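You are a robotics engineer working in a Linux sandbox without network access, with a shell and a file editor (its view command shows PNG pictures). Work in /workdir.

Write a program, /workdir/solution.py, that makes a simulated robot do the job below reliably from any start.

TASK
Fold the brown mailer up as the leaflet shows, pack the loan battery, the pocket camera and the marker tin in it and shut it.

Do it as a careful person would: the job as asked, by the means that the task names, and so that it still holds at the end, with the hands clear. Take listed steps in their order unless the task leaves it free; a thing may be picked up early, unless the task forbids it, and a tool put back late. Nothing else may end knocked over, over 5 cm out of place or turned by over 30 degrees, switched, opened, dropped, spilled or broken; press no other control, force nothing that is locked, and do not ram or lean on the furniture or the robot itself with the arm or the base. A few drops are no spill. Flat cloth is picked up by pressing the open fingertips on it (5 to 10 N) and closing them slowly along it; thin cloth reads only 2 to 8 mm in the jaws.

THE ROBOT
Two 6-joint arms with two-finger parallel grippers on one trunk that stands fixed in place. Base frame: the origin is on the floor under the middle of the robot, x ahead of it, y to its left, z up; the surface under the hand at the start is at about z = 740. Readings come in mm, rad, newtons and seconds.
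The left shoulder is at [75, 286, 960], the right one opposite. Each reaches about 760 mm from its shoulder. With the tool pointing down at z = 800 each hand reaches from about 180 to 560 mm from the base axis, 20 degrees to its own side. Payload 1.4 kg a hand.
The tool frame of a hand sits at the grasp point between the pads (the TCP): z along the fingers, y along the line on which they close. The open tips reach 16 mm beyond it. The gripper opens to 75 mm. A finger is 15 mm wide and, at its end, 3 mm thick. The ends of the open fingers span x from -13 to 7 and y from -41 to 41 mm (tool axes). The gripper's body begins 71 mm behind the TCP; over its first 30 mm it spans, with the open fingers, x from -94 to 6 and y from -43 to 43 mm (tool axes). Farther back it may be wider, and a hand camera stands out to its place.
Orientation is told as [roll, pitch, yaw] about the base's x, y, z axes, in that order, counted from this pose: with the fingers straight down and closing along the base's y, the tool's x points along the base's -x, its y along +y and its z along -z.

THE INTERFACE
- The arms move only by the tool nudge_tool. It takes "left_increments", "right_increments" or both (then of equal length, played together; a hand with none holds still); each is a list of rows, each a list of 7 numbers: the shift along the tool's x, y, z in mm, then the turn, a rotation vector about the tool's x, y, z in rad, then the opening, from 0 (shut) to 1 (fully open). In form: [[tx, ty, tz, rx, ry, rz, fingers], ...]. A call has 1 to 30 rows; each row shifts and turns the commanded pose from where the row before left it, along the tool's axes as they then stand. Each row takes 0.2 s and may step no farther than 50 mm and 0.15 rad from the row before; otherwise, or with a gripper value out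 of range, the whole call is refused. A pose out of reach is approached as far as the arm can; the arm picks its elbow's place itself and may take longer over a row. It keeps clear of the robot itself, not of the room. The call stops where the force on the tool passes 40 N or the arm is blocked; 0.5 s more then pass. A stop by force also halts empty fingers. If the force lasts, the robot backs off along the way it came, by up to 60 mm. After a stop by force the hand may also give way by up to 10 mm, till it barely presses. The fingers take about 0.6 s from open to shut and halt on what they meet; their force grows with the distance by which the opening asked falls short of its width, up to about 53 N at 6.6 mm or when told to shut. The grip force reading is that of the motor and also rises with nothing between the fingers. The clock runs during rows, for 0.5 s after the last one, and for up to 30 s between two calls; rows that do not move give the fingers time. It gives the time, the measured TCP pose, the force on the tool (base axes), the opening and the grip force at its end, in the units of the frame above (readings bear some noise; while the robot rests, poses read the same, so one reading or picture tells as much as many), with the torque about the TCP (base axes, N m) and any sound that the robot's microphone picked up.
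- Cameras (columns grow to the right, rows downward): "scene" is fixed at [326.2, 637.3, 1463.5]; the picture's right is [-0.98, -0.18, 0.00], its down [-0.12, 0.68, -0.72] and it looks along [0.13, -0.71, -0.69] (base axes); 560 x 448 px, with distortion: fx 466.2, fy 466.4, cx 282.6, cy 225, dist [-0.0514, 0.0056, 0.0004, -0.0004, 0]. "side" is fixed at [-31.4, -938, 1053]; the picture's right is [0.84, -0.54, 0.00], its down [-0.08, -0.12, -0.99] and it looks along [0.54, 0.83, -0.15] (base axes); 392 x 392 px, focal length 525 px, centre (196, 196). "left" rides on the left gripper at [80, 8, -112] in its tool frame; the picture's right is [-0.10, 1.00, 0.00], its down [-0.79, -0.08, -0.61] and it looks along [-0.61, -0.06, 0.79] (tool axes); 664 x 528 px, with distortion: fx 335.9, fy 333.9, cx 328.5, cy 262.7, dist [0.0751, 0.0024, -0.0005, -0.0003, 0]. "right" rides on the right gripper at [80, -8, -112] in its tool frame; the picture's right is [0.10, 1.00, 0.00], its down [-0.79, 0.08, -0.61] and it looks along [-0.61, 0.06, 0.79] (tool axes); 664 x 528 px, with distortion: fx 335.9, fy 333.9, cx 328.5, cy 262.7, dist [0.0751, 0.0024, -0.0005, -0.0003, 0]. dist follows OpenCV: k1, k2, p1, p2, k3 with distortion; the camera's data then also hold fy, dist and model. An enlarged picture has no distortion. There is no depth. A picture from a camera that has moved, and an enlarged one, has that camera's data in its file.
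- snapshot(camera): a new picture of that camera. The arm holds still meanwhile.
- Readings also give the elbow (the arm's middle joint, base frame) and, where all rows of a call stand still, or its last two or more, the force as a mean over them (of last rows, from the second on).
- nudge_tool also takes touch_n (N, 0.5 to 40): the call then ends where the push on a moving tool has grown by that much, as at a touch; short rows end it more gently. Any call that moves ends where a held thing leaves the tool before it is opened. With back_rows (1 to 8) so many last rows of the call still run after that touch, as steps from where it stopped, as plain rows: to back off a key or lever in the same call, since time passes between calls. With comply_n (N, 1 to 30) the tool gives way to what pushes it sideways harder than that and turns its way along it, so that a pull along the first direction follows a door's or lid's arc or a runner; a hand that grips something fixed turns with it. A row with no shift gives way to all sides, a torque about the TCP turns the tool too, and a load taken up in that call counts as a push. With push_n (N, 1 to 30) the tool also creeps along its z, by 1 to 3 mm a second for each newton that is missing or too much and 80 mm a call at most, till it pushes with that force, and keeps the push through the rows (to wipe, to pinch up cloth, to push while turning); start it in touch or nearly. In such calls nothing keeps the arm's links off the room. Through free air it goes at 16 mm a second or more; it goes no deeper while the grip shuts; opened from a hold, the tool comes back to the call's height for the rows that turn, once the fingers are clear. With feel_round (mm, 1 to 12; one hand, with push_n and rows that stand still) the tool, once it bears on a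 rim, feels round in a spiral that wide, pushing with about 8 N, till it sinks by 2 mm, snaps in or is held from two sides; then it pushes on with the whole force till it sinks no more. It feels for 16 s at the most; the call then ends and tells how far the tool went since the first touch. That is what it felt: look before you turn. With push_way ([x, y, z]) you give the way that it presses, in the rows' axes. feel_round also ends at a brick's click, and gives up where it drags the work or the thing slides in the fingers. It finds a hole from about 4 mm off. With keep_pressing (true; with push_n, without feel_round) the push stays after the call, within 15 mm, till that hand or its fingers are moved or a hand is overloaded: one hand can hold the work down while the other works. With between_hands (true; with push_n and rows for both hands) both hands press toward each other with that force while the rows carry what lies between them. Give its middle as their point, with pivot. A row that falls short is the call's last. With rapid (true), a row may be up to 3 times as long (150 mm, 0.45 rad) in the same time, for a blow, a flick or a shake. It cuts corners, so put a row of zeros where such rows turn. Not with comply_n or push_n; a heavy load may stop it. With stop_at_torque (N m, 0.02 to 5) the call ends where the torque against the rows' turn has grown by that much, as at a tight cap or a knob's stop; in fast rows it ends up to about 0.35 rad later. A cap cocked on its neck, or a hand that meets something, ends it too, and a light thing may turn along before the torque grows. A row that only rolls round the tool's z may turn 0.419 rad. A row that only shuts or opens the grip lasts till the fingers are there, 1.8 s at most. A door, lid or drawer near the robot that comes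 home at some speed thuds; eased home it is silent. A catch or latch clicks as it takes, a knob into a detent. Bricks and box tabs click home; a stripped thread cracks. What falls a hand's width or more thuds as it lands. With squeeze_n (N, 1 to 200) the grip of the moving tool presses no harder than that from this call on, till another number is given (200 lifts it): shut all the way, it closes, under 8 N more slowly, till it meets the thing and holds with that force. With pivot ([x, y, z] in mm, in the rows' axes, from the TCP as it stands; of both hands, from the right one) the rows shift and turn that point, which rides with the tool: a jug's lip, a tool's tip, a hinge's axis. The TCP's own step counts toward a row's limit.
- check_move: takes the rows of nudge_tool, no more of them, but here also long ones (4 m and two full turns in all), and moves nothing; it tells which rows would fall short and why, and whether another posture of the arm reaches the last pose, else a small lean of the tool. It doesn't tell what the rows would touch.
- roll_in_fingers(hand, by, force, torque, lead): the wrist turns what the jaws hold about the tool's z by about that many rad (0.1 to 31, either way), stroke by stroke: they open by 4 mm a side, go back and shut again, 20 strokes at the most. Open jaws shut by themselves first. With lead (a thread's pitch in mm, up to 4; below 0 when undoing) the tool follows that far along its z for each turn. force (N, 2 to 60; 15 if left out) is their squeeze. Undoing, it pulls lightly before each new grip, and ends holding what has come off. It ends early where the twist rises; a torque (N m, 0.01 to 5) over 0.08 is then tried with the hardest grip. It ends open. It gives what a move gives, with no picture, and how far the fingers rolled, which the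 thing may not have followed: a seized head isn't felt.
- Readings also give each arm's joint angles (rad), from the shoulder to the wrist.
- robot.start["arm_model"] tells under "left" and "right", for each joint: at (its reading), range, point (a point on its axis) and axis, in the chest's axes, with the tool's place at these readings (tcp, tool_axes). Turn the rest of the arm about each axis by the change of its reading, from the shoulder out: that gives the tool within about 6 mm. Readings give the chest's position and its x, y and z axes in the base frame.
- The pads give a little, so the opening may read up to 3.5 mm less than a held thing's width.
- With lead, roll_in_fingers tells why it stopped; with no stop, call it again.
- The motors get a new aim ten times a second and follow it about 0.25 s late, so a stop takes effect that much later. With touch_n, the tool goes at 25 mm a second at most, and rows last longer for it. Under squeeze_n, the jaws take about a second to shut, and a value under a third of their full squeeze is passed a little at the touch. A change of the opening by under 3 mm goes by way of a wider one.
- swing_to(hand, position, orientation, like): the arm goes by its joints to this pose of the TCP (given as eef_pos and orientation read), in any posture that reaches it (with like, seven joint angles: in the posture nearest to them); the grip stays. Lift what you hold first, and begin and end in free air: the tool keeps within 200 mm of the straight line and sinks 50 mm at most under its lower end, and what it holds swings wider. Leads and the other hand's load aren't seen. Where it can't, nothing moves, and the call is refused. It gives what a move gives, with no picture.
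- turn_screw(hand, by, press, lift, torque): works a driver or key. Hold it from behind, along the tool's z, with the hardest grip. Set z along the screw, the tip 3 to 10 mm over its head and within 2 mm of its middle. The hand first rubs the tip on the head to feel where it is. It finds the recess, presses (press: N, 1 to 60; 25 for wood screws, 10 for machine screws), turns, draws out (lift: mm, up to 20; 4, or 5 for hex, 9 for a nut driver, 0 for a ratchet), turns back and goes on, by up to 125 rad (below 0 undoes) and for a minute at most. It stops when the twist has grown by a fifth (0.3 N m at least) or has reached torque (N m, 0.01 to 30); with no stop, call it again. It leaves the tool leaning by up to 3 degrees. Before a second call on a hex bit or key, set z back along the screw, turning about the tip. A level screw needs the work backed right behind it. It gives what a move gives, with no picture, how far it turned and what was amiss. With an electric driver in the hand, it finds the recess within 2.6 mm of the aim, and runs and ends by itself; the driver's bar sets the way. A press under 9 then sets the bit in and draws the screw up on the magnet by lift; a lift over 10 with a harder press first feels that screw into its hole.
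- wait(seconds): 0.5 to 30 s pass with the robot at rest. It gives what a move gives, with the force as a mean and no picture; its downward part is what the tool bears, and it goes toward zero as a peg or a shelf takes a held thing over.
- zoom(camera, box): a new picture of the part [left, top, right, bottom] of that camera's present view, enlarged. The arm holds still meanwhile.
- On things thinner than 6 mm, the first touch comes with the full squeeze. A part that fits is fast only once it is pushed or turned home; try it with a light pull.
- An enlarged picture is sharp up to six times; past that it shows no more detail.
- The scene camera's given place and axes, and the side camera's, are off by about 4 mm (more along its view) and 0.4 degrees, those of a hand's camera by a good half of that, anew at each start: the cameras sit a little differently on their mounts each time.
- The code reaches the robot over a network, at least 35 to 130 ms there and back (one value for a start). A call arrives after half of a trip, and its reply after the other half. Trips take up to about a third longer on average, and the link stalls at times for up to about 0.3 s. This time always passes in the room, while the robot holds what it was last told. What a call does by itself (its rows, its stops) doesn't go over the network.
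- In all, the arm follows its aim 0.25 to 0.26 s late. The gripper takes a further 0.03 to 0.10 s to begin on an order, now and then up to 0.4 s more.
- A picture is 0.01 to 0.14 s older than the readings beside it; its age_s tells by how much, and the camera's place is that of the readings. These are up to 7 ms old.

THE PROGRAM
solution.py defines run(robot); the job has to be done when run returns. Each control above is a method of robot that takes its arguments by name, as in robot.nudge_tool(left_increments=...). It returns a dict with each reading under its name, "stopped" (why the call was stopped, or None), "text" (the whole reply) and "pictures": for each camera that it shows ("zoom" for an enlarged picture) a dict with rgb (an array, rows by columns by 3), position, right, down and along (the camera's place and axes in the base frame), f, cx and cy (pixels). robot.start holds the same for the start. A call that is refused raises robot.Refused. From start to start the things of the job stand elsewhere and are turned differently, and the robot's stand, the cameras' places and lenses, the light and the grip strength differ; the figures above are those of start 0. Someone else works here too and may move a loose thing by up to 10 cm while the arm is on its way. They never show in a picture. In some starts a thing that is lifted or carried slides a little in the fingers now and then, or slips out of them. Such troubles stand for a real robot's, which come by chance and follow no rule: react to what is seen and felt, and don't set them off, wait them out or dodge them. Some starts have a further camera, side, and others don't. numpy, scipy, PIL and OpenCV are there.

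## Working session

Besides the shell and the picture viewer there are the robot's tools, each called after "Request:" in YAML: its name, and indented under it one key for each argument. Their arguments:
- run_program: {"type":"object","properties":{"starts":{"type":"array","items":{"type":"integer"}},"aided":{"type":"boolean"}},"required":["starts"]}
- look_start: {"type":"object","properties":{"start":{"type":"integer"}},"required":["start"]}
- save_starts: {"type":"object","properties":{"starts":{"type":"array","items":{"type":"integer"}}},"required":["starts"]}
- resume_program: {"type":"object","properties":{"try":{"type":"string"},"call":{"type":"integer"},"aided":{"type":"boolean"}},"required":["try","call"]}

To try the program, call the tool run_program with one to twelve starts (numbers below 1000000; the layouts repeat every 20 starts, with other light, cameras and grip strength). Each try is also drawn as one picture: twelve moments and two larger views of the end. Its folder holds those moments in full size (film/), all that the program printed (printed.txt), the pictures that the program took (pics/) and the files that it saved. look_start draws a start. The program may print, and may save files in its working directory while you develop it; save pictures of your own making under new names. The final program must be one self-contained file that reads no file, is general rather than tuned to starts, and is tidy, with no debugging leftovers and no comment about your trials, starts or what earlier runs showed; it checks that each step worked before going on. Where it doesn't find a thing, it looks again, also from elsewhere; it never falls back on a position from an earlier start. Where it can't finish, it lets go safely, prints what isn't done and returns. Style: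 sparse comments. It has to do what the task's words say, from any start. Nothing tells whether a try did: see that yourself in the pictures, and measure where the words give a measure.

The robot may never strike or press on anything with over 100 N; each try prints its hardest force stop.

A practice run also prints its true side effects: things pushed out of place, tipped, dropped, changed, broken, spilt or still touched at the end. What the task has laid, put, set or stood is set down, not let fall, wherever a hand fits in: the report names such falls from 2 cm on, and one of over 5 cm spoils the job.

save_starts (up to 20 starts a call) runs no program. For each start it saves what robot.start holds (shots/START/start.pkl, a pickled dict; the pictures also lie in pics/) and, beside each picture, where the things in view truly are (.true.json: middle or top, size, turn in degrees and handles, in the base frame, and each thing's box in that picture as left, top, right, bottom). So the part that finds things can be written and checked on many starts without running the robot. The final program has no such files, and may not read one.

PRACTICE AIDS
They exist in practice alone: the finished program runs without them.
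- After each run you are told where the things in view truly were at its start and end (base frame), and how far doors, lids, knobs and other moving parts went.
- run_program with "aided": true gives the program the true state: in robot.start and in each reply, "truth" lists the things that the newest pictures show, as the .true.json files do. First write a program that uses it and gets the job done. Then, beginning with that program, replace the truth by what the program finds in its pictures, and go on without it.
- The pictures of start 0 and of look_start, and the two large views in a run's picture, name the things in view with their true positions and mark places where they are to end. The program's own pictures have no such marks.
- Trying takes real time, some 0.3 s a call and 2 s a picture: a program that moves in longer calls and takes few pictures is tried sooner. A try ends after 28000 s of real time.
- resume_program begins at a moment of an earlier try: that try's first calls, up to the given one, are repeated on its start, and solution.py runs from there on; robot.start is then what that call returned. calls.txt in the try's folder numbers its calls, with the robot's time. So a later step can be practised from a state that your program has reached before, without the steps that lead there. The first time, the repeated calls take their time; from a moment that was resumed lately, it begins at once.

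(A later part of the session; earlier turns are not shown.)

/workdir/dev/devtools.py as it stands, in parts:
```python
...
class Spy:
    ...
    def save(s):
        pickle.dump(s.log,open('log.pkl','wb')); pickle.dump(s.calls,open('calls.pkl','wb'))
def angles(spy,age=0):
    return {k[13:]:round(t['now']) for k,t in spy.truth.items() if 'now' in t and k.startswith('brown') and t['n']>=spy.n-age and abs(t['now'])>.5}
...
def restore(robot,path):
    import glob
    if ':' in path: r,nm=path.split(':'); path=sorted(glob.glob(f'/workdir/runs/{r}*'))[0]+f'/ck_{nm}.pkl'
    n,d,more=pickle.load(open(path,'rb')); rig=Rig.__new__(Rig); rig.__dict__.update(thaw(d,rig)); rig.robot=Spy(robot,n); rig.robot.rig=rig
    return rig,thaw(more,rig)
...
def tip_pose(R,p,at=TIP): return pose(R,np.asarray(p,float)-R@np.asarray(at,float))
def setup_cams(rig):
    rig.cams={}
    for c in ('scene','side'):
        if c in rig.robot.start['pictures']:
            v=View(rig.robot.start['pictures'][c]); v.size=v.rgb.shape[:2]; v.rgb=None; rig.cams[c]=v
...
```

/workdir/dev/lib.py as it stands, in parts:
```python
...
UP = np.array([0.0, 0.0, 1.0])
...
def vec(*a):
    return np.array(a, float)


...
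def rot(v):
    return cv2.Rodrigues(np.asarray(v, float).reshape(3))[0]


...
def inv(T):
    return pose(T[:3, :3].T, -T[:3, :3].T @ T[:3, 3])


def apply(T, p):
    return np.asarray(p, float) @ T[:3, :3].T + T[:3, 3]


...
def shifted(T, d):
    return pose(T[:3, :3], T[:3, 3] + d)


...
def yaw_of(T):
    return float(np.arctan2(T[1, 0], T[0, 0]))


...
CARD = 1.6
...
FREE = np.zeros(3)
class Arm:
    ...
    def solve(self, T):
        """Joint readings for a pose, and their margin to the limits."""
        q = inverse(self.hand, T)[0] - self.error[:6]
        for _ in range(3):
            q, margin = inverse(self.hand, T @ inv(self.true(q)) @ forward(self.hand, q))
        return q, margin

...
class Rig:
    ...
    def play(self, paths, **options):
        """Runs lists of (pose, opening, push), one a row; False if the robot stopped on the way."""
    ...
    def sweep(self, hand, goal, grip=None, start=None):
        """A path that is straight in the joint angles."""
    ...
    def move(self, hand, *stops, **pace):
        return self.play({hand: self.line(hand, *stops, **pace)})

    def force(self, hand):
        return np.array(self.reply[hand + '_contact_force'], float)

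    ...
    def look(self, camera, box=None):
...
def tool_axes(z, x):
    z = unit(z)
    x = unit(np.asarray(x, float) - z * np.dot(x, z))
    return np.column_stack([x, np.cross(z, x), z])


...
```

```bash
cd /workdir/dev; cat c_vision.py d_rig.py e_setup.py
```

```text
# ---------------------------------------------------------------- pictures

MAT_COLOUR = vec(82, 135, 132)


class View:
    """A picture with its lens and the camera's pose in the base frame."""

    def __init__(self, picture, place=None, gains=1.0):
        self.rgb = picture['rgb'].astype(np.float32) * np.float32(gains) + 1
        self.focal = vec(picture['f'], picture.get('fy', picture['f']))
        self.centre = vec(picture['cx'], picture['cy'])
        self.dist = np.array(picture.get('dist', np.zeros(5)), float)
        u, _, v = np.linalg.svd(np.column_stack([picture['right'], picture['down'], picture['along']]))
        self.given = pose(u @ v, picture['position'])
        self.place = self.given if place is None else place

    def pixels(self, X):
        depth = np.maximum(X[..., 2], 1.0)
        x, y = np.clip(X[..., 0] / depth, -1.6, 1.6), np.clip(X[..., 1] / depth, -1.6, 1.6)
        k1, k2, p1, p2 = self.dist[:4]
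        r = x * x + y * y
        d = 1 + k1 * r + k2 * r * r
        return np.stack([x * d + 2 * p1 * x * y + p2 * (r + 2 * x * x),
                         y * d + p1 * (r + 2 * y * y) + 2 * p2 * x * y], -1) * self.focal + self.centre

    def project(self, P):
        return self.pixels(apply(inv(self.place), P))

    def colours(self, uv):
        uv = uv.astype(np.float32)
        return cv2.remap(self.rgb, uv[..., 0], uv[..., 1], cv2.INTER_LINEAR, borderValue=(1, 1, 1))

    def on_plane(self, uv, z):
        K = np.array([[self.focal[0], 0, self.centre[0]], [0, self.focal[1], self.centre[1]], [0, 0, 1]])
        xy = cv2.undistortPoints(np.array(uv, float).reshape(-1, 1, 2), K, self.dist)[:, 0]
        rays = np.column_stack([xy, np.ones(len(xy))]) @ self.place[:3, :3].T
        return self.place[:3, 3] + rays * ((z - self.place[2, 3]) / rays[:, 2:])

    def profiles(self, T, points, along, outward, reach, step=0.5):
        """Colours across model edges; T takes model points to the camera's frame."""
        uv = self.pixels(apply(T, points))
        t = self.pixels(apply(T, points + 0.5 * along)) - uv
        t /= np.linalg.norm(t, axis=1)[:, None] + 1e-9
        n = np.column_stack([t[:, 1], -t[:, 0]])
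        n *= np.where(((self.pixels(apply(T, points + 0.5 * outward)) - uv) * n).sum(1) < 0, -1, 1)[:, None]
        offsets = np.arange(-reach, reach + 0.01, step)
        line = uv[:, None] + n[:, None] * offsets[:, None]
        return uv, n, offsets, sum(self.colours(line + k * t[:, None]) for k in (-1, 0, 1)) / 3


def peaks(score, valid=True):
    """Sub-sample place and height of each row's highest valid score."""
    rows = np.arange(len(score))
    masked = (score * valid)[:, 1:-1]
    j = masked.argmax(1) + 1
    a, b, c = score[rows, j - 1], score[rows, j], score[rows, j + 1]
    return j + np.clip(0.5 * (a - c) / np.minimum(a - 2 * b + c, -1e-3), -1, 1), masked.max(1)


GRID_STEP = 2.5
GRID = np.stack(np.meshgrid(np.arange(50, 950, GRID_STEP), np.arange(-600, 600, GRID_STEP), [TABLE], indexing='ij'), -1)[:, :, 0]


def from_above(view, height=0.0):
    return view.colours(view.project(GRID + [0, 0, height]))


def tints(rgb):
    return np.log(rgb[..., 0] / rgb[..., 1]), np.log(rgb[..., 2] / rgb[..., 1])


def colour_gains(view):
    """Gains that bring the mat to its known colour."""
    rgb = from_above(view)[(abs(GRID[..., 0] - 500) < 250) & (abs(GRID[..., 1]) < 330)]
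    rgb = rgb[rgb[:, 1] > 55]
    red = tints(rgb)[0]
    mat = np.median(rgb[red < np.percentile(red, 6) + 0.12], 0)
    return MAT_COLOUR / mat


def is_mat(rgb):
    red, blue = tints(rgb)
    return (red < -0.28) & (abs(blue) < 0.2) & (rgb[..., 1] > 30)


def is_card(rgb):
    red, blue = tints(rgb)
    return (red > 0.03) & (red < 0.5) & (blue < -0.15) & (blue > -0.55) & (rgb[..., 1] > 35)


def blank_mask(T, shape, origin, step):
    mask = np.zeros(shape, np.uint8)
    for panel in PANELS.values():
        corners = apply(T, np.column_stack([panel[3], np.zeros(len(panel[3]))]))
        cv2.fillPoly(mask, [np.int32((corners[:, 1::-1] - origin[::-1]) / step * 8)], 1, shift=3)
    return mask


def find_blank(views):
    """Rough pose of the flat blank, and the share of it that shows as card."""
    maps = [from_above(v) for v in views]
    card = np.any([is_card(m) for m in maps], 0)
    evidence = cv2.resize(np.float32(card) - np.any([is_mat(m) for m in maps], 0), None, fx=0.5, fy=0.5,
                          interpolation=cv2.INTER_AREA)
    evidence = cv2.copyMakeBorder(evidence, 56, 56, 56, 56, cv2.BORDER_CONSTANT, value=0)
    best = (-np.inf, None)
    for yaw in np.radians(np.arange(0, 360, 2)):
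        mask = blank_mask(planar(0, 0, yaw), (113, 113), vec(-280, -280), 2 * GRID_STEP)
        template = 2 * np.float32(mask) - cv2.dilate(mask, np.ones((9, 9), np.uint8))
        _, score, _, (col, row) = cv2.minMaxLoc(cv2.matchTemplate(evidence, template, cv2.TM_CCORR))
        if score > best[0]:
            best = (score, planar(*(GRID[2 * row, 2 * col, :2] + GRID_STEP / 2), yaw))
    return best[1], card[blank_mask(best[1], card.shape, GRID[0, 0, :2], GRID_STEP) > 0].mean()


def match_rim(view, T, reach):
    uv, n, offsets, rgb = view.profiles(T, RIM, np.cross(RIM_NORMALS, UP), RIM_NORMALS, reach + 4)
    red = rgb[..., 0]
    at, height = peaks(red[:, 6:-10] - red[:, 10:-6], is_card(rgb[:, :-16]) & is_mat(rgb[:, 16:]))
    good = height > 8
    return RIM[good], (uv + n * (offsets[8] + 0.5 * at)[:, None])[good], n[good]


def fit_blank(view, blank, first_reach=50):
    """The flat blank's pose in the camera's frame with its covariance, or None."""
    T = inv(view.place) @ blank
    for reach in [r for r in (50, 40, 25, 12, 6, 3, 3) if r <= first_reach]:
        points, seen, n = match_rim(view, T, reach)
        if len(points) < 30:
            return None

        def misses(x):
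            return np.r_[((view.pixels(apply(nudged(x) @ T, points)) - seen) * n).sum(1), x[:3] * reach / 100, x[3:] * reach * 2]
        fit = least_squares(misses, np.zeros(6), loss='cauchy', f_scale=reach / 6, x_scale=[1, 1, 1, .005, .005, .005])
        T = nudged(fit.x) @ T
    if (abs(fit.fun[:-6]) < 0.7).sum() < max(30, 0.7 * len(points)):
        return None
    return T, np.linalg.inv(fit.jac.T @ fit.jac) * 0.5 ** 2


FINGER_EDGES = (((6, 3.8, 12), (6, 7.7, -10), 10, (0, 1, 0)), ((6, 9.9, -16), (6, 19.9, -40), 8, (0, 1, 0)),
                ((-10, 0.45, 12), (-26, 1.15, -4), 8, (0, -1, 0)), ((-34, 1.9, -12), (-54, 3.7, -32), 8, (0, -1, 0)),
                ((6, 0.6, 15.6), (6, 1.4, 15.6), 3, (0, 0, 1)))


def fit_mount(views, mount):
    """The hand camera's pose in the tool frame, from the outline of the open fingers; None if they don't show."""
    rows = [(np.add(p, (0, 37.5, 0)) * [1, s, 1], unit(np.subtract(b, a)) * [1, s, 1], np.multiply(out, [1, s, 1]))
            for s in (1, -1) for a, b, count, out in FINGER_EDGES for p in np.linspace(a, b, count)]
    points, along, outward = (np.array(x) for x in zip(*rows))
    for reach in (22, 16, 12, 8, 5, 3, 2):
        found = []
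        for view in views:
            uv, n, offsets, rgb = view.profiles(inv(mount), points, along, outward, reach + 1)
            bright = np.minimum(rgb.max(2), 150)
            at, height = peaks(bright[:, 4:] - bright[:, :-4])
            found.append([x[height > 20] for x in (points, uv + n * (offsets[2] + 0.5 * at)[:, None], n)])
        P, seen, n = (np.vstack(x) for x in zip(*found))
        if len(P) < 30:
            return None
        fit = least_squares(lambda t: np.r_[((views[0].pixels(apply(inv(mount), P - t)) - seen) * n).sum(1), t * 0.02],
                            np.zeros(3), loss='cauchy', f_scale=reach / 6)
        mount = shifted(mount, fit.x)
    return mount if np.median(abs(fit.fun)) < 0.6 else None


# ---------------------------------------------------------------- the two arms

class Unfinished(Exception):
    pass


# An arm's errors: joint offsets, tool, base, link lengths, sag under its weight, play in the first joint.
ERROR_SPREAD = np.r_[[0.02, 0.02, 0.02, 0.05, 0.05, 0.05], [1.5] * 3, [0.004] * 3, [5, 5, 3, 0.008, 0.008, 1e-4], [1.5] * 2,
                     [0.001, 0.002, 0.004, 0.004], 0.001]
ERROR_USUAL = np.r_[np.zeros(6), -1, np.zeros(13), [0.0005, 0.002, 0.004, 0.001], -0.0015]
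TIP = vec(0, 0, 15.6)
FREE = np.zeros(3)


class Arm:
    """One arm's command and its calibration. Poses are true poses in the base frame unless named otherwise."""

    def __init__(self, hand, start):
        self.hand = hand
        self.command = reading_of(start, hand)
        self.mount = inv(self.command) @ View(start['pictures'][hand]).given
        self.error = ERROR_USUAL.copy()
        self.slack = np.radians([0.15, 0.4, 0.38, 0.3, 0.28, 0.25])
        self.lead = np.zeros(6)
        self.trim = np.zeros(6)
        self.aim = self.q = joints_of(start, hand)
        self.grip = 1.0
        self.push = np.zeros(3)

    def true(self, q, error=None, way=0.0):
        e = self.error if error is None else error
        sag = np.r_[e[24] * way, e[20:24] * (weight_torques(q) - [0, 9, 4, 0, 0, 0])[1:5], 0]
        return chain(self.hand, q + e[:6] + sag, e[12:18], e[18:20])[-1] @ nudged(e[6:12])

    def solve(self, T):
        """Joint readings for a pose, and their margin to the limits."""
        q = inverse(self.hand, T)[0] - self.error[:6]
        for _ in range(3):
            q, margin = inverse(self.hand, T @ inv(self.true(q)) @ forward(self.hand, q))
        return q, margin

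    @property
    def way(self):
        return self.lead[0] / self.slack[0]

    @property
    def pose(self):
        return self.true(self.q, way=self.way)

    @property
    def target(self):
        return self.true(self.aim)

    def row(self, T, grip, push):
        """The nudge row to a pose. Each joint's aim leads by its friction, and by what the push at the tips needs."""
        q = self.solve(T)[0]
        self.lead = np.clip(self.lead + 2 * (q - self.aim), -self.slack, self.slack)
        give = push @ jacobian(self.hand, q, TIP) / 1000 / STIFFNESS
        command = forward(self.hand, np.clip(q + self.lead + self.trim + give, JOINT_LOW, JOINT_HIGH))
        step = inv(self.command) @ command
        shift, turn = step[:3, 3], rotvec(step[:3, :3])
        share = min(1.0, 49 / (np.linalg.norm(shift) + 1e-9), 0.148 / (np.linalg.norm(turn) + 1e-9))
        self.command = self.command @ pose(rot(share * turn), share * shift)
        self.aim, self.grip, self.push = q, grip, push
        return [float(x) for x in (*(share * shift), *(share * turn), np.clip(grip, 0, 1))]


class Rig:
    def __init__(self, robot):
        self.robot = robot
        self.reply = robot.start
        self.arms = {hand: Arm(hand, robot.start) for hand in HANDS}
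        self.gains = {}
        self.sightings = []
        self.sounds = []

    def __getitem__(self, hand):
        return self.arms[hand]

    def read(self, reply):
        self.reply = reply
        for hand, arm in self.arms.items():
            arm.q = (joints_of(reply, hand) + inverse(hand, reading_of(reply, hand))[0]) / 2

    def play(self, paths, **options):
        """Runs lists of (pose, opening, push), one a row; False if the robot stopped on the way."""
        count = max(len(path) for path in paths.values())
        for first in range(0, count, 30):
            rows = {hand + '_increments': [self[hand].row(*path[min(i, len(path) - 1)])
                                           for i in range(first, min(count, first + 30))]
                    for hand, path in paths.items()}
            self.read(self.robot.nudge_tool(**rows, **options))
            if self.reply['stopped']:
                print('stopped:', self.reply['stopped'])
                for hand in paths:
                    arm = self[hand]
                    arm.command, arm.aim = reading_of(self.reply, hand), arm.q
                    arm.lead, arm.push = np.zeros(6), FREE
                return False
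        return True

    def line(self, hand, *stops, step=25, turn=0.11):
        """Straight legs through the stops. A stop is a pose, an opening, a push, or a tuple of those."""
        arm = self[hand]
        now, path = [arm.grip, arm.push, arm.target], []
        for stop in stops:
            new = list(now)
            for part in stop if isinstance(stop, tuple) else (stop,):
                new[np.ndim(part)] = part
            distance, angle = gap(now[2], new[2])
            n = int(np.ceil(max(distance / step, angle / turn, abs(new[0] - now[0]) * 3, np.linalg.norm(new[1] - now[1]) / 4, 0.5)))
            path += [(blend(now[2], new[2], t), now[0] + (new[0] - now[0]) * t, now[1] + (new[1] - now[1]) * t)
                     for t in np.arange(1, n + 1) / n]
            now = new
        return path

    def sweep(self, hand, goal, grip=None, start=None):
        """A path that is straight in the joint angles."""
        arm = self[hand]
        a, b = arm.aim if start is None else arm.solve(start)[0], arm.solve(goal)[0]
        fine = [arm.true(q) for q in np.linspace(a, b, 9)]
        steps = np.array([gap(A, B) for A, B in zip(fine, fine[1:])])
        n = int(np.ceil(8 * (steps / [38, 0.125]).max() + 0.01))
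        return [(arm.true(q), arm.grip if grip is None else grip, FREE) for q in np.linspace(a, b, n + 1)[1:]]

    def move(self, hand, *stops, **pace):
        return self.play({hand: self.line(hand, *stops, **pace)})

    def force(self, hand):
        return np.array(self.reply[hand + '_contact_force'], float)

    def width(self, hand):
        return self.reply[hand + '_grip_width']

    def look(self, camera, box=None):
        if box is None:
            picture = self.robot.snapshot(camera=camera)['pictures'][camera]
        else:
            picture = self.robot.zoom(camera=camera, box=[float(x) for x in box])['pictures']['zoom']
        place = self[camera].pose @ self[camera].mount if camera in HANDS else None
        if camera not in self.gains:
            self.gains[camera] = colour_gains(View(picture))
        view = View(picture, place, self.gains[camera])
        view.camera = camera
        view.hands = {hand: (arm.pose, self.width(hand)) for hand, arm in self.arms.items()}
        return view

    def calibrate(self, places, spreads):
        """Fits the arms' errors and the blank's places to all sightings; returns the places."""
        n = len(ERROR_SPREAD)
        noise = np.diag(np.r_[np.full(3, 0.4), np.full(3, 0.0015)] ** 2)

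        def place(index, y):
            return places[index] @ planar(*(y * spreads[index] * [1, 1, 0.002]), 0)

        def miss(sighting, y):
            hand, q, way, index, seen, _ = sighting
            camera = self[hand].true(q, ERROR_USUAL + y[:n] * ERROR_SPREAD, way) @ self[hand].mount
            return difference(inv(camera) @ place(index, y[n:]) @ inv(seen))
        x = np.r_[np.concatenate([(self[hand].error - ERROR_USUAL) / ERROR_SPREAD for hand in HANDS]), np.zeros(3 * len(places))]
        for turn in range(5):
            normal, slope, sizes = np.eye(len(x)), x.copy(), []
            for sighting in self.sightings:
                own = np.r_[HANDS.index(sighting[0]) * n + np.arange(n), 2 * n + 3 * sighting[3] + np.arange(3)]
                r = miss(sighting, x[own])
                J = np.column_stack([miss(sighting, x[own] + d) - r for d in 0.01 * np.eye(n + 3)]) / 0.01
                weight = np.linalg.inv(sighting[5] + noise)
                sizes.append(np.sqrt(r @ weight @ r / 6))
                weight /= 1 + (sizes[-1] / 3) ** 2 if turn > 1 else 1
                normal[np.ix_(own, own)] += J.T @ weight @ J
                slope[own] += J.T @ weight @ r
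            x -= np.linalg.solve(normal, slope)
        for hand, y in zip(HANDS, x[:2 * n].reshape(2, n)):
            self[hand].error = ERROR_USUAL + y * ERROR_SPREAD
        self.misfit = float(np.median(sizes))
        return [place(i, y) for i, y in enumerate(x[2 * n:].reshape(-1, 3))]

    def learn_friction(self, hand, samples):
        """Takes the joints' friction and the command's offset from (lead, lag) pairs of free moves."""
        arm = self[hand]
        ways, lags = (np.array(x) for x in zip(*samples))
        for j in range(6):
            A = np.column_stack([ways[:, j], np.ones(len(ways))])
            more, offset = np.linalg.solve(A.T @ A + np.diag([1.5, 0.5]), A.T @ lags[:, j])
            arm.slack[j] = np.clip(arm.slack[j] + more, 0.001, 0.02)
            arm.trim[j] += offset


def tool_axes(z, x):
    z = unit(z)
    x = unit(np.asarray(x, float) - z * np.dot(x, z))
    return np.column_stack([x, np.cross(z, x), z])


def leaning(heading, lean, twist=0.0):
    """Tool axes, in degrees: the fingers lean toward a heading; untwisted, the camera trails that heading."""
    return rot([0, 0, np.radians(heading)]) @ rot([0, -np.radians(lean), 0]) @ rot([0, 0, np.radians(twist)]) @ DOWN_AXES


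def parked(hand):
    return pose(leaning(0, 0), [290, 330 * SIDE[hand], 960])


# ---------------------------------------------------------------- finding the blank

def viewpoint(rig, hand, spot, distance, lean, twist):
    """A pose from which the hand camera has a spot in the free part of its picture."""
    shoulder = vec(60, 300 * SIDE[hand], 0)
    heading = np.degrees(np.arctan2(*(spot - shoulder)[1::-1]))
    for more in range(0, 45, 5):
        R = leaning(heading, lean + more, twist)
        T = pose(R, spot - distance * R @ unit([-0.36, 0, 1]) - R @ rig[hand].mount[:3, 3])
        if rig[hand].solve(T)[1] > 0.12 and T[2, 3] > TABLE + 65 and apply(T, rig[hand].mount[:3, 3])[0] > 205:
            return T
    return None


def survey(rig):
    """Finds the blank, and calibrates both arms and their cameras on it."""
    rig.play({hand: rig.sweep(hand, parked(hand), 1.0) for hand in HANDS})
    blank, share = find_blank([rig.look('scene')])
    if share < 0.5:
        raise Unfinished('the mailer was not found')
    for hand in HANDS:
        arm, views, lags = rig[hand], [], []
        for distance, lean, twist in ((300, 0, 0), (260, 10, 70), (260, 30, 20), (240, 25, -60), (250, 5, -85), (230, 10, 0)):
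            spot = apply(blank, [0, 25, 0])
            T = viewpoint(rig, hand, spot, distance, lean, twist)
            if T is not None:
                rig.play({hand: rig.sweep(hand, T) + [(T, 1.0, FREE)]})
                views.append((arm.q, arm.way, rig.look(hand)))
                lags.append((arm.lead / arm.slack, arm.aim - arm.q))
        rig.play({hand: rig.sweep(hand, parked(hand))})
        mount = fit_mount([view for *_, view in views], arm.mount)
        if mount is None:
            raise Unfinished('the fingers do not show in the hand camera')
        arm.mount = mount
        rig.learn_friction(hand, lags)
        for q, way, view in views:
            view.place = arm.true(q) @ mount
            seen = fit_blank(view, blank)
            if seen is not None:
                rig.sightings.append((hand, q, way, 0, *seen))
    return rig.calibrate([blank], [6.0])[0]
```

```bash
cd /workdir/dev; cat devtools.py off.py mont.py build.py x2.py
```

```text
import pickle, time, os, copy
np.set_printoptions(precision=1,suppress=True,linewidth=200)
class Spy:
    """dev wrapper: counts calls, logs pictures and replies"""
    def __init__(s,robot,n=0):
        s.r=robot; s.start=robot.start; s.Refused=robot.Refused; s.n=n; s.log=[]; s.tag=''; s.truth={}; s.calls=[]; s.note(robot.start)
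    def note(s,r):
        for t in r.get('truth') or []: s.truth[t['name']]=dict(t,n=s.n)
    def __getattr__(s,k):
        def f(**a):
            r=getattr(s.r,k)(**a); s.n+=1; s.note(r)
            s.calls.append((s.n,k,a,{x:y for x,y in r.items() if x not in('pictures',)}))
            for c,p in r.get('pictures',{}).items():
                s.log.append(dict(cam=a.get('camera',c),pic=p,tag=f'{s.n} {s.tag}',truth=r.get('truth'),n=s.n,hands={h:(s.rig[h].pose,s.rig.width(h)) for h in HANDS},mount={h:s.rig[h].mount for h in HANDS}))
            ex=[x for x in r if 'sound' in x or 'hear' in x or 'microphone' in x]
            if ex: print('   SOUND',s.n,[(x,r[x]) for x in ex])
            return r
        return f
    def save(s):
        pickle.dump(s.log,open('log.pkl','wb')); pickle.dump(s.calls,open('calls.pkl','wb'))
def angles(spy,age=0):
    return {k[13:]:round(t['now']) for k,t in spy.truth.items() if 'now' in t and k.startswith('brown') and t['n']>=spy.n-age and abs(t['now'])>.5}
def freeze(o):
    if type(o).__name__ in ('Arm','View','Mailer','Item'): return ('@',type(o).__name__,freeze(o.__dict__))
    if type(o).__name__ in ('Rig','Spy'): return ('@@',)
    if isinstance(o,dict): return {k:freeze(v) for k,v in o.items() if k!='pictures'}
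    if isinstance(o,(list,tuple)): return type(o)(freeze(v) for v in o)
    return o
def thaw(o,rig):
    if isinstance(o,tuple) and len(o) and isinstance(o[0],str) and o[0]=='@':
        c=globals()[o[1]]; x=c.__new__(c); x.__dict__.update(thaw(o[2],rig)); return x
    if isinstance(o,tuple) and len(o) and isinstance(o[0],str) and o[0]=='@@': return rig
    if isinstance(o,dict): return {k:thaw(v,rig) for k,v in o.items()}
    if isinstance(o,(list,tuple)): return type(o)(thaw(v,rig) for v in o)
    return o
def checkpoint(rig,name,**more):
    pickle.dump((rig.robot.n,freeze(rig.__dict__),freeze(more)),open(f'ck_{name}.pkl','wb')); print('CK',name,rig.robot.n,'t',rig.reply['time'])
def restore(robot,path):
    import glob
    if ':' in path: r,nm=path.split(':'); path=sorted(glob.glob(f'/workdir/runs/{r}*'))[0]+f'/ck_{nm}.pkl'
    n,d,more=pickle.load(open(path,'rb')); rig=Rig.__new__(Rig); rig.__dict__.update(thaw(d,rig)); rig.robot=Spy(robot,n); rig.robot.rig=rig
    return rig,thaw(more,rig)
def fresh(robot):
    spy=Spy(robot); rig=Rig(spy); spy.rig=rig; return rig
def zoom_at(rig,cam,P,half):
    c=rig.cams[cam]; u,v=c.project(np.asarray(P,float)); r=half/((P-c.place[:3,3])@c.place[:3,2])*c.focal[0]; H,W=c.size
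    u=np.clip(u,r*1.25,W-r*1.25); v=np.clip(v,r,H-r)
    return rig.look(cam,[u-r*1.25,v-r,u+r*1.25,v+r])
def tip_pose(R,p,at=TIP): return pose(R,np.asarray(p,float)-R@np.asarray(at,float))
def setup_cams(rig):
    rig.cams={}
    for c in ('scene','side'):
        if c in rig.robot.start['pictures']:
            v=View(rig.robot.start['pictures'][c]); v.size=v.rgb.shape[:2]; v.rgb=None; rig.cams[c]=v
def peek(rig,cam,tag='',P=None,half=110):
    rig.robot.tag=tag; v=rig.look(cam) if P is None else zoom_at(rig,cam,P,half); print('  ',rig.robot.n,tag,angles(rig.robot)); return v
import sys; sys.path.insert(0,'/workdir/dev')
exec(open('/workdir/dev/lib.py').read()); exec(open('/workdir/dev/devtools.py').read())
import glob
from mont import mont
class Fake:
    start={}; Refused=Exception
def rundir(r): return sorted(glob.glob(f'/workdir/runs/{r}*'))[0]
def load(r,name): return restore(Fake(),f'{rundir(r)}/ck_{name}.pkl')
def logs(r): return pickle.load(open(rundir(r)+'/log.pkl','rb'))
def calls(r): return pickle.load(open(rundir(r)+'/calls.pkl','rb'))
import sys,pickle,cv2,numpy as np
def mont(ims,cols,w,path,labels=None):
    out=[]
    for i,im in enumerate(ims):
        h=int(w*.8); s=min(w/im.shape[1],h/im.shape[0]); r=cv2.resize(im,None,fx=s,fy=s,interpolation=cv2.INTER_AREA if s<1 else cv2.INTER_CUBIC)
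        o=np.zeros((h,w,3),'u1'); o[:r.shape[0],:r.shape[1]]=r[:h,:w]
        cv2.putText(o,str(labels[i] if labels else i),(4,16),0,.5,(255,0,0),2); out.append(o)
    while len(out)%cols: out.append(np.zeros_like(out[0]))
    cv2.imwrite(path,np.vstack([np.hstack(out[i:i+cols]) for i in range(0,len(out),cols)])[:,:,::-1])
if __name__=='__main__':
    import glob
    d=glob.glob(f'/workdir/runs/{sys.argv[1]}*')[0]
    L=pickle.load(open(d+'/log.pkl','rb')); idx=eval(sys.argv[2]) if len(sys.argv)>2 else range(len(L))
    idx=[i for i in idx if i<len(L)]
    cols=int(sys.argv[3]) if len(sys.argv)>3 else 4
    mont([L[i]['pic']['rgb'] for i in idx],cols,(int(sys.argv[4]) if len(sys.argv)>4 else 1400)//cols,'/workdir/pics/m.png',[f"{i} {L[i]['tag']}" for i in idx]); print(len(L))
import sys,glob
parts=sorted(glob.glob('/workdir/dev/[a-k]_*.py'))
src=''.join(open(p).read() for p in parts)
open('/workdir/dev/lib.py','w').write(src)
if len(sys.argv)>1:
    if sys.argv[1]=='final': open('/workdir/solution.py','w').write(src)
    else: open('/workdir/solution.py','w').write(src+'\n'+open('/workdir/dev/devtools.py').read()+'\n'+open('/workdir/dev/'+sys.argv[1]).read())
def run(robot):
    rig,m=restore(robot,'007:cal'); spy=rig.robot; B=m['B']
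    try:
        yaw=np.degrees(yaw_of(B)); u=B[:3,0]; v=B[:3,1]
        H=tip_pose(leaning(55,30),apply(B,[110,20,CARD]),[6,0,15.6])
        rig.play({'right':rig.sweep('right',shifted(H,[0,0,40]),0)})
        rig.move('right',H,vec(0,0,-14),step=10)
        R=rot(u*np.radians(15))@leaning(yaw,0)
        at=vec(0,-37.5*np.sign(R[:,1]@v),15.6)
        def P(vv,z): return tip_pose(R,apply(B,[-50,vv,z]),at)
        def A(a,r): return P(-51-r*np.cos(np.radians(a)),r*np.sin(np.radians(a)))
        def rep(t): 
            rig.look('left'); print(t,apply(inv(B),apply(rig['left'].pose,at)),rig.force('left')@B[:3,:3],angles(spy))
        print(R[:,2]@v,rig['left'].solve(P(-110,0)))
        rig.play({'left':rig.sweep('left',P(-108,30),1)})
        rig.move('left',P(-108,0),-3*UP,step=10); rep('down')
        rig.move('left',(P(-103,0),v*2-3*UP),v*4.5-3*UP,step=3); rep('edge')
        rig.move('left',v*2.5); rep('edge')
        rig.move('left',*[(A(a,51.7),2*(v*np.cos(np.radians(a))-UP*np.sin(np.radians(a))*.5)) for a in range(5,46,5)],step=3); rep('45')
        if not angles(spy): return
        rig.move('left',(A(60,42),FREE),A(75,40),A(90,40),step=5); rep('90')
        rig.move('left',A(60,42),A(30,55),step=8); rep('rel')
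        robot.wait(seconds=10); spy.n+=1; rep('wait')
        rig.move('left',A(60,42),A(90,40),step=8); robot.wait(seconds=10); spy.n+=1; rep('hold')
        rig.move('left',A(60,42),A(30,55),step=8); rep('rel')
        for top in (110,130,150,170):
            rig.move('left',*[A(a,40) for a in range(60,top+1,10)],step=8); rep(top)
            rig.move('left',*[A(a,42) for a in range(top,50,-10)],step=8); rep('rel')
        robot.wait(seconds=30); spy.n+=1; rep('wait')
        robot.wait(seconds=30); spy.n+=1; rep('wait')
    finally: spy.save()
```

View /workdir/start0/pics/000_scene.png

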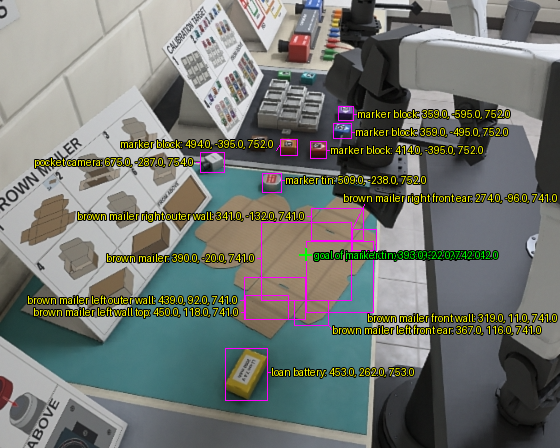

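View /workdir/start0/pics/000_side.png

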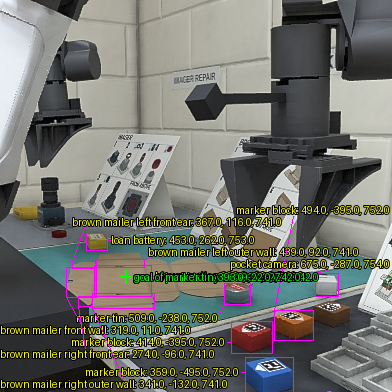

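```bash
cd /workdir; ls pics; cat runs/010_start7/printed.txt; ls runs/010_start7 runs/010_start7/*/ | head -60; python3 dev/mont.py 010 "range(8)" 3 1500; cat runs/008_start7/printed.txt
```

```text
leaf.png
m.png
m_left0.png
m_left1.png
m_right0.png
m_right1.png
m_scene0.png
m_scene1.png
rect.png
0.25881904510252074 (array([ 0.8,  0.5,  2.1,  0.2,  1.7, -1.2]), np.float64(0.8917301992351396))
down [ -50.6 -110.     0.4] [0.6 0.8 5.8] {}
edge [-45.1 -82.3   4.3] [-0.3 -0.6  0.9] {}
edge [-44.8 -83.    3.7] [-0.3  0.7 -0.1] {}
45 [-47.3 -77.8  38.8] [ 0.1  0.1 -0.5] {}
runs/010_start7:
calls.pkl
calls.txt
film
film.png
log.pkl
pics
printed.txt
solution.py

runs/010_start7/film/:
00_39s.png
01_39s.png
02_45s.png
03_45s.png
04_45s.png
05_51s.png
06_51s.png
07_59s.png
08_59s.png
09_59s.png
10_59s.png
11_59s.png

runs/010_start7/pics/:
044_left.json
044_left.png
046_left.json
046_left.png
048_left.json
048_left.png
051_left.json
051_left.png
4
tilt 3 3 2 0.05233595624294383
down [-216.3  -28.9    0. ] [-0.7  0.3  3.9] {}
edge [-203.1  -28.6    0. ] [-3.3  0.8  4. ] {}
5 [-202.3  -27.9    4.5] [-2.5  0.4 -0.2] {'left outer wall': 2}
15 [-188.8  -27.8   13. ] [-0.  -0.2  0.1] {'left inner wall': 1, 'left outer wall': 1, 'left wall top': 1}
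tilt 10 3 2 0.1736481776669303
down [-215.5  -27.9    0.1] [ 1.  -2.   4.2] {'left inner wall': 1, 'left outer wall': 1, 'left wall top': 1}
edge [-201.6  -27.6    0.7] [-3.1 -1.3  3.1] {'left inner wall': 1, 'left outer wall': 1, 'left wall top': 1}
5 [-201.8  -28.1    2.9] [-2.8 -0.4 -0.8] {'left inner wall': 1, 'left outer wall': 2, 'left wall top': 1}
15 [-200.6  -28.2   13.4] [-2.5 -1.2  0.4] {'left inner wall': 3, 'left outer wall': 5, 'left wall top': 4}
tilt 20 3 2 0.34202014332566866
down [-214.9  -27.8    0.8] [-0.2  0.9  3.4] {'left inner wall': 1, 'left wall top': 1}
edge [-202.5  -27.5    1.6] [-3.3 -0.9  1.1] {'left inner wall': 1, 'left wall top': 1}
5 [-202.4  -27.7    3.9] [-2.9  1.1 -0.5] {'left inner wall': 1, 'left outer wall': 1, 'left wall top': 1}
15 [-201.5  -27.6   14.2] [-2.6  1.6 -0.8] {'left inner wall': 3, 'left outer wall': 4, 'left wall top': 3}
tilt 10 1.5 3 0.1736481776669303
down [-216.   -28.5    0.1] [-0.2 -1.1  4.5] {'left inner wall': 1, 'left wall top': 1}
edge [-209.7  -27.5    0.5] [-4.3  0.9  3.2] {'left inner wall': 1, 'left wall top': 1}
5 [-202.9  -28.9    3.6] [-0.5 -0.5  0. ] {'left inner wall': 1, 'left outer wall': 1, 'left wall top': 1}
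15 [-202.1  -29.1   13.4] [-1.4 -1.  -0.2] {'left inner wall': 2, 'left outer wall': 5, 'left wall top': 3}
tilt 35 2 3 0.573576436351046
down [-215.4  -27.5    1.4] [ 1.  -1.   5.8] {'left inner wall': 1, 'left wall top': 1}
edge [-203.7  -27.3    2. ] [-0.2  0.5  1. ] {'left inner wall': 1, 'left wall top': 1}
5 [-203.   -28.2    4.8] [-3.3  0.2 -0.9] {'left inner wall': 1, 'left outer wall': 1, 'left wall top': 1}
15 [-195.5  -29.4   16.5] [-0.2  0.8 -0.7] {'left inner wall': 1, 'left outer wall': 1, 'left wall top': 1}
```

View /workdir/pics/leaf.png

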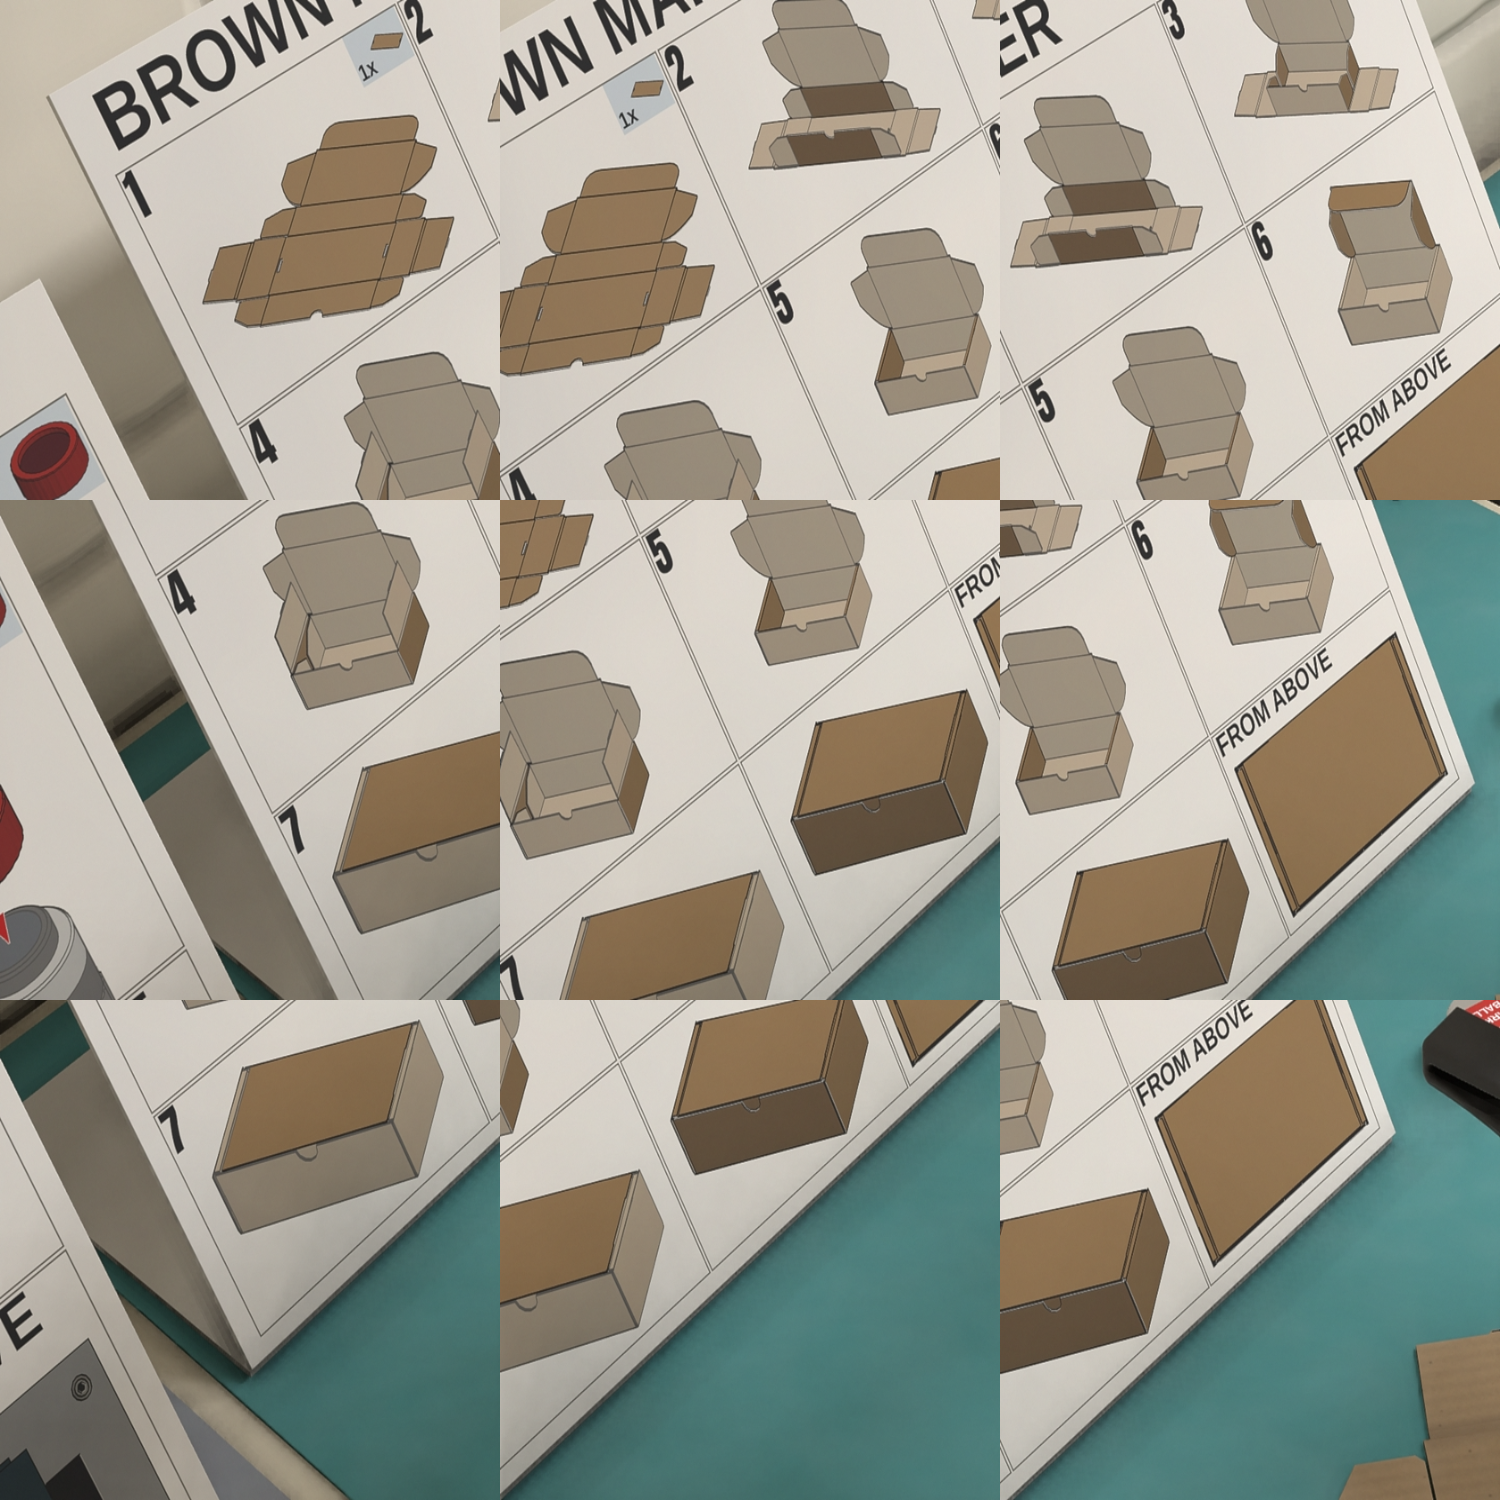

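View /workdir/pics/m.png

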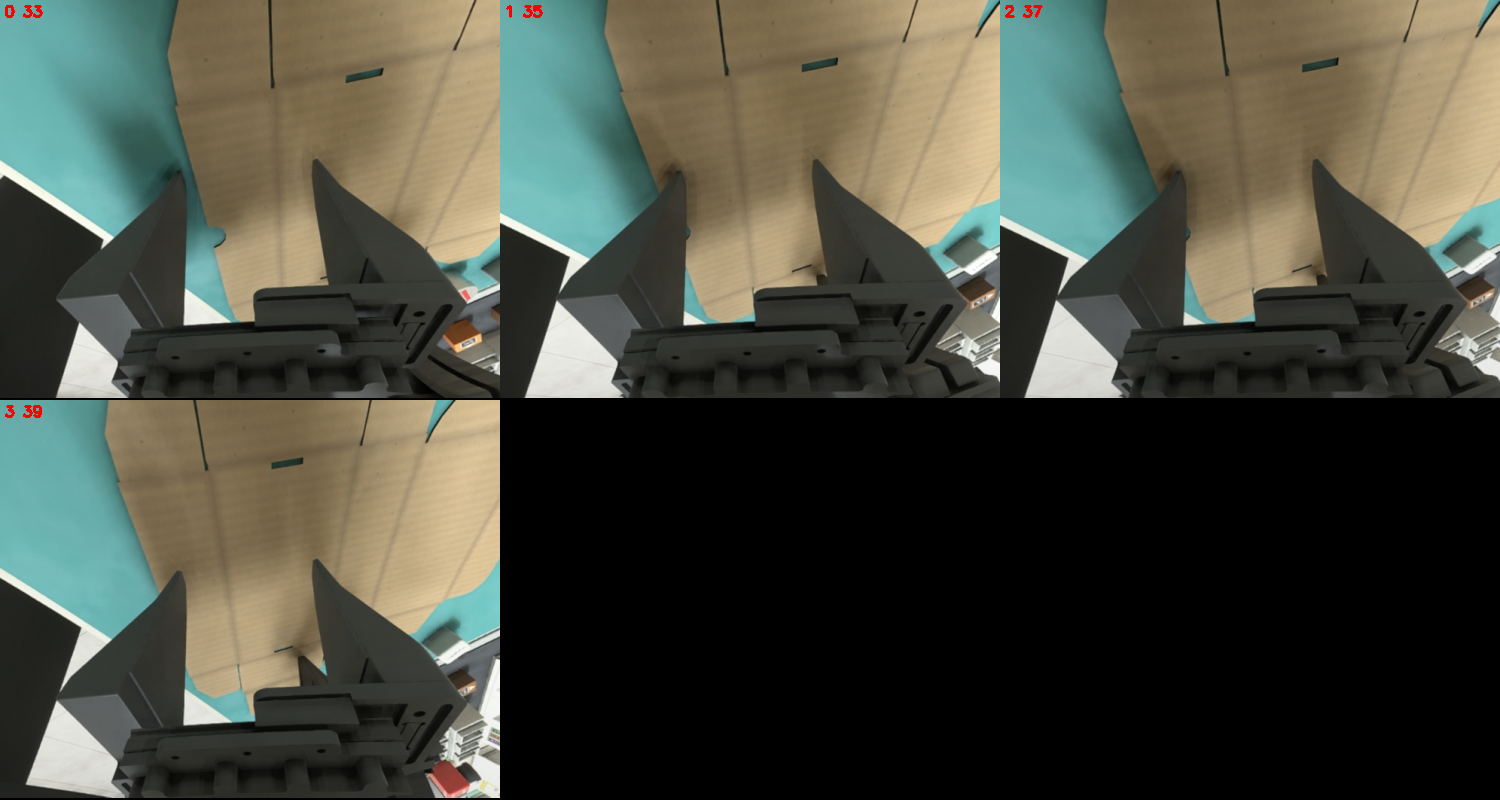

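View /workdir/pics/rect.png

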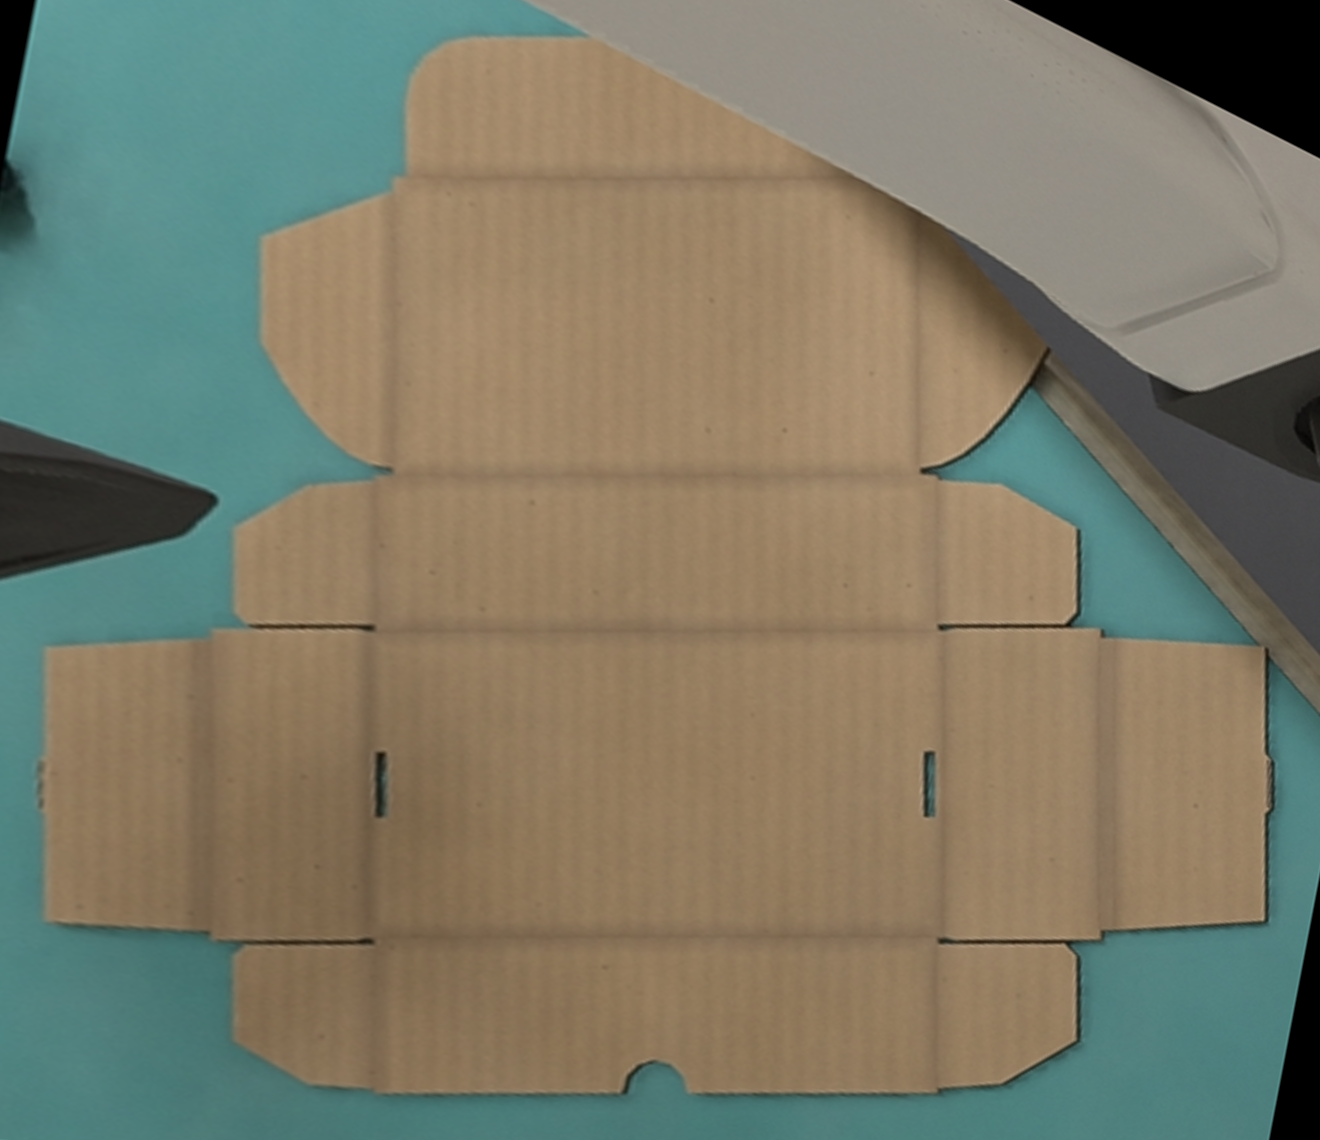

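```bash
cd /workdir/dev; cat > x3.py <<'EOF'
def run(robot):
    rig,m=restore(robot,'007:cal'); spy=rig.robot; B=m['B']; setup_cams(rig) if False else None
    try:
        print(B[:3,3],np.degrees(yaw_of(B)))
        u=B[:3,0]; v=B[:3,1]
        R=tool_axes(-UP*np.cos(.5)-u*np.sin(.5),-u)
        H=tip_pose(R,apply(B,[112,0,CARD]),[-5,0,15.6]); print(rig['right'].solve(H))
        rig.play({'right':rig.sweep('right',shifted(H,[0,0,40]),0.9)})
        rig.move('right',H,vec(0,0,-12),step=10)
        print('hold',apply(inv(B),apply(rig['right'].pose,[-5,0,15.6])),rig.force('right')@B[:3,:3])
        first=True
        def trial(tilt,lean,down,push,keep,top=20,uu=-45,sign=-1):
            nonlocal first
            R=rot(u*np.radians(tilt))@rot(v*np.radians(lean))@tool_axes(-UP,u*sign)
            at=vec(-5*np.sign(-lean*sign) if lean else 0,2.4*np.sign(R[:,1]@v),15.6)
            def P(vv,z): return tip_pose(R,apply(B,[uu,vv,z]),at)
            def A(a,r): return P(-51-r*np.cos(np.radians(a)),r*np.sin(np.radians(a)))
            def rep(t,look=True): 
                if look: rig.robot.tag=str(t); rig.look('left')
                print('  ',t,apply(inv(B),apply(rig['left'].pose,at)),rig.force('left')@B[:3,:3],angles(spy) if look else '')
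            print('trial',tilt,lean,down,push,keep,sign,rig['left'].solve(P(-110,0))[1])
            if first: rig.play({'left':rig.sweep('left',P(-108,30),0)})
            else: rig.move('left',(shifted(rig['left'].target,[0,0,15]),FREE),P(-108,30))
            first=False
            rig.move('left',P(-107,0),-down*UP,step=8); rep('down',False)
            rig.move('left',(P(-103,0),v*push-down*UP),step=2); rep('edge',False)
            rig.move('left',v*keep,*[(A(a,51.7),keep*(v*np.cos(np.radians(a))-UP*np.sin(np.radians(a))*.5)) for a in range(5,top+1,5)],step=3); rep(top)
            return A,rep
        for args in ((0,0,1.5,3.5,2),(5,0,1.5,3.5,2),(5,0,2,3,1.5),(10,0,2,4,2),(5,-20,2,4,2),(0,-20,2,4,2)):
            A,rep=trial(*args)
            rig.move('left',(A(5,60),FREE),step=8); rep('rel')
            a=angles(spy).get('front wall',0)
            if a>1:
                rig.move('left',A(50,70),A(40,40),A(-5,40),step=10)
        for args in ((5,0,2,4,2),(5,-20,2,4,2),(0,0,2,4,2)):
            A,rep=trial(*args,top=45)
            if angles(spy).get('front wall',0)>20: break
        else: return
        rig.move('left',(A(60,42),FREE),A(75,40),A(90,40),step=5); rep('90')
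        rig.move('left',A(60,42),A(30,55),step=8); rep('rel')
        spy.wait(seconds=10); rep('wait')
        rig.move('left',A(60,42),A(90,40),step=8); spy.wait(seconds=10); rep('hold')
        rig.move('left',A(60,42),A(30,55),step=8); rep('rel')
        for top in (110,130,150,170):
            rig.move('left',*[A(a,40) for a in range(60,top+1,10)],step=8); rep(top)
            rig.move('left',*[A(a,45) for a in range(top,50,-10)],step=8); rep('rel')
        spy.wait(seconds=30); rep('wait')
        spy.wait(seconds=30); rep('wait')
    finally: spy.save()
EOF
python3 build.py x3.py
```

```text
(no output)
```

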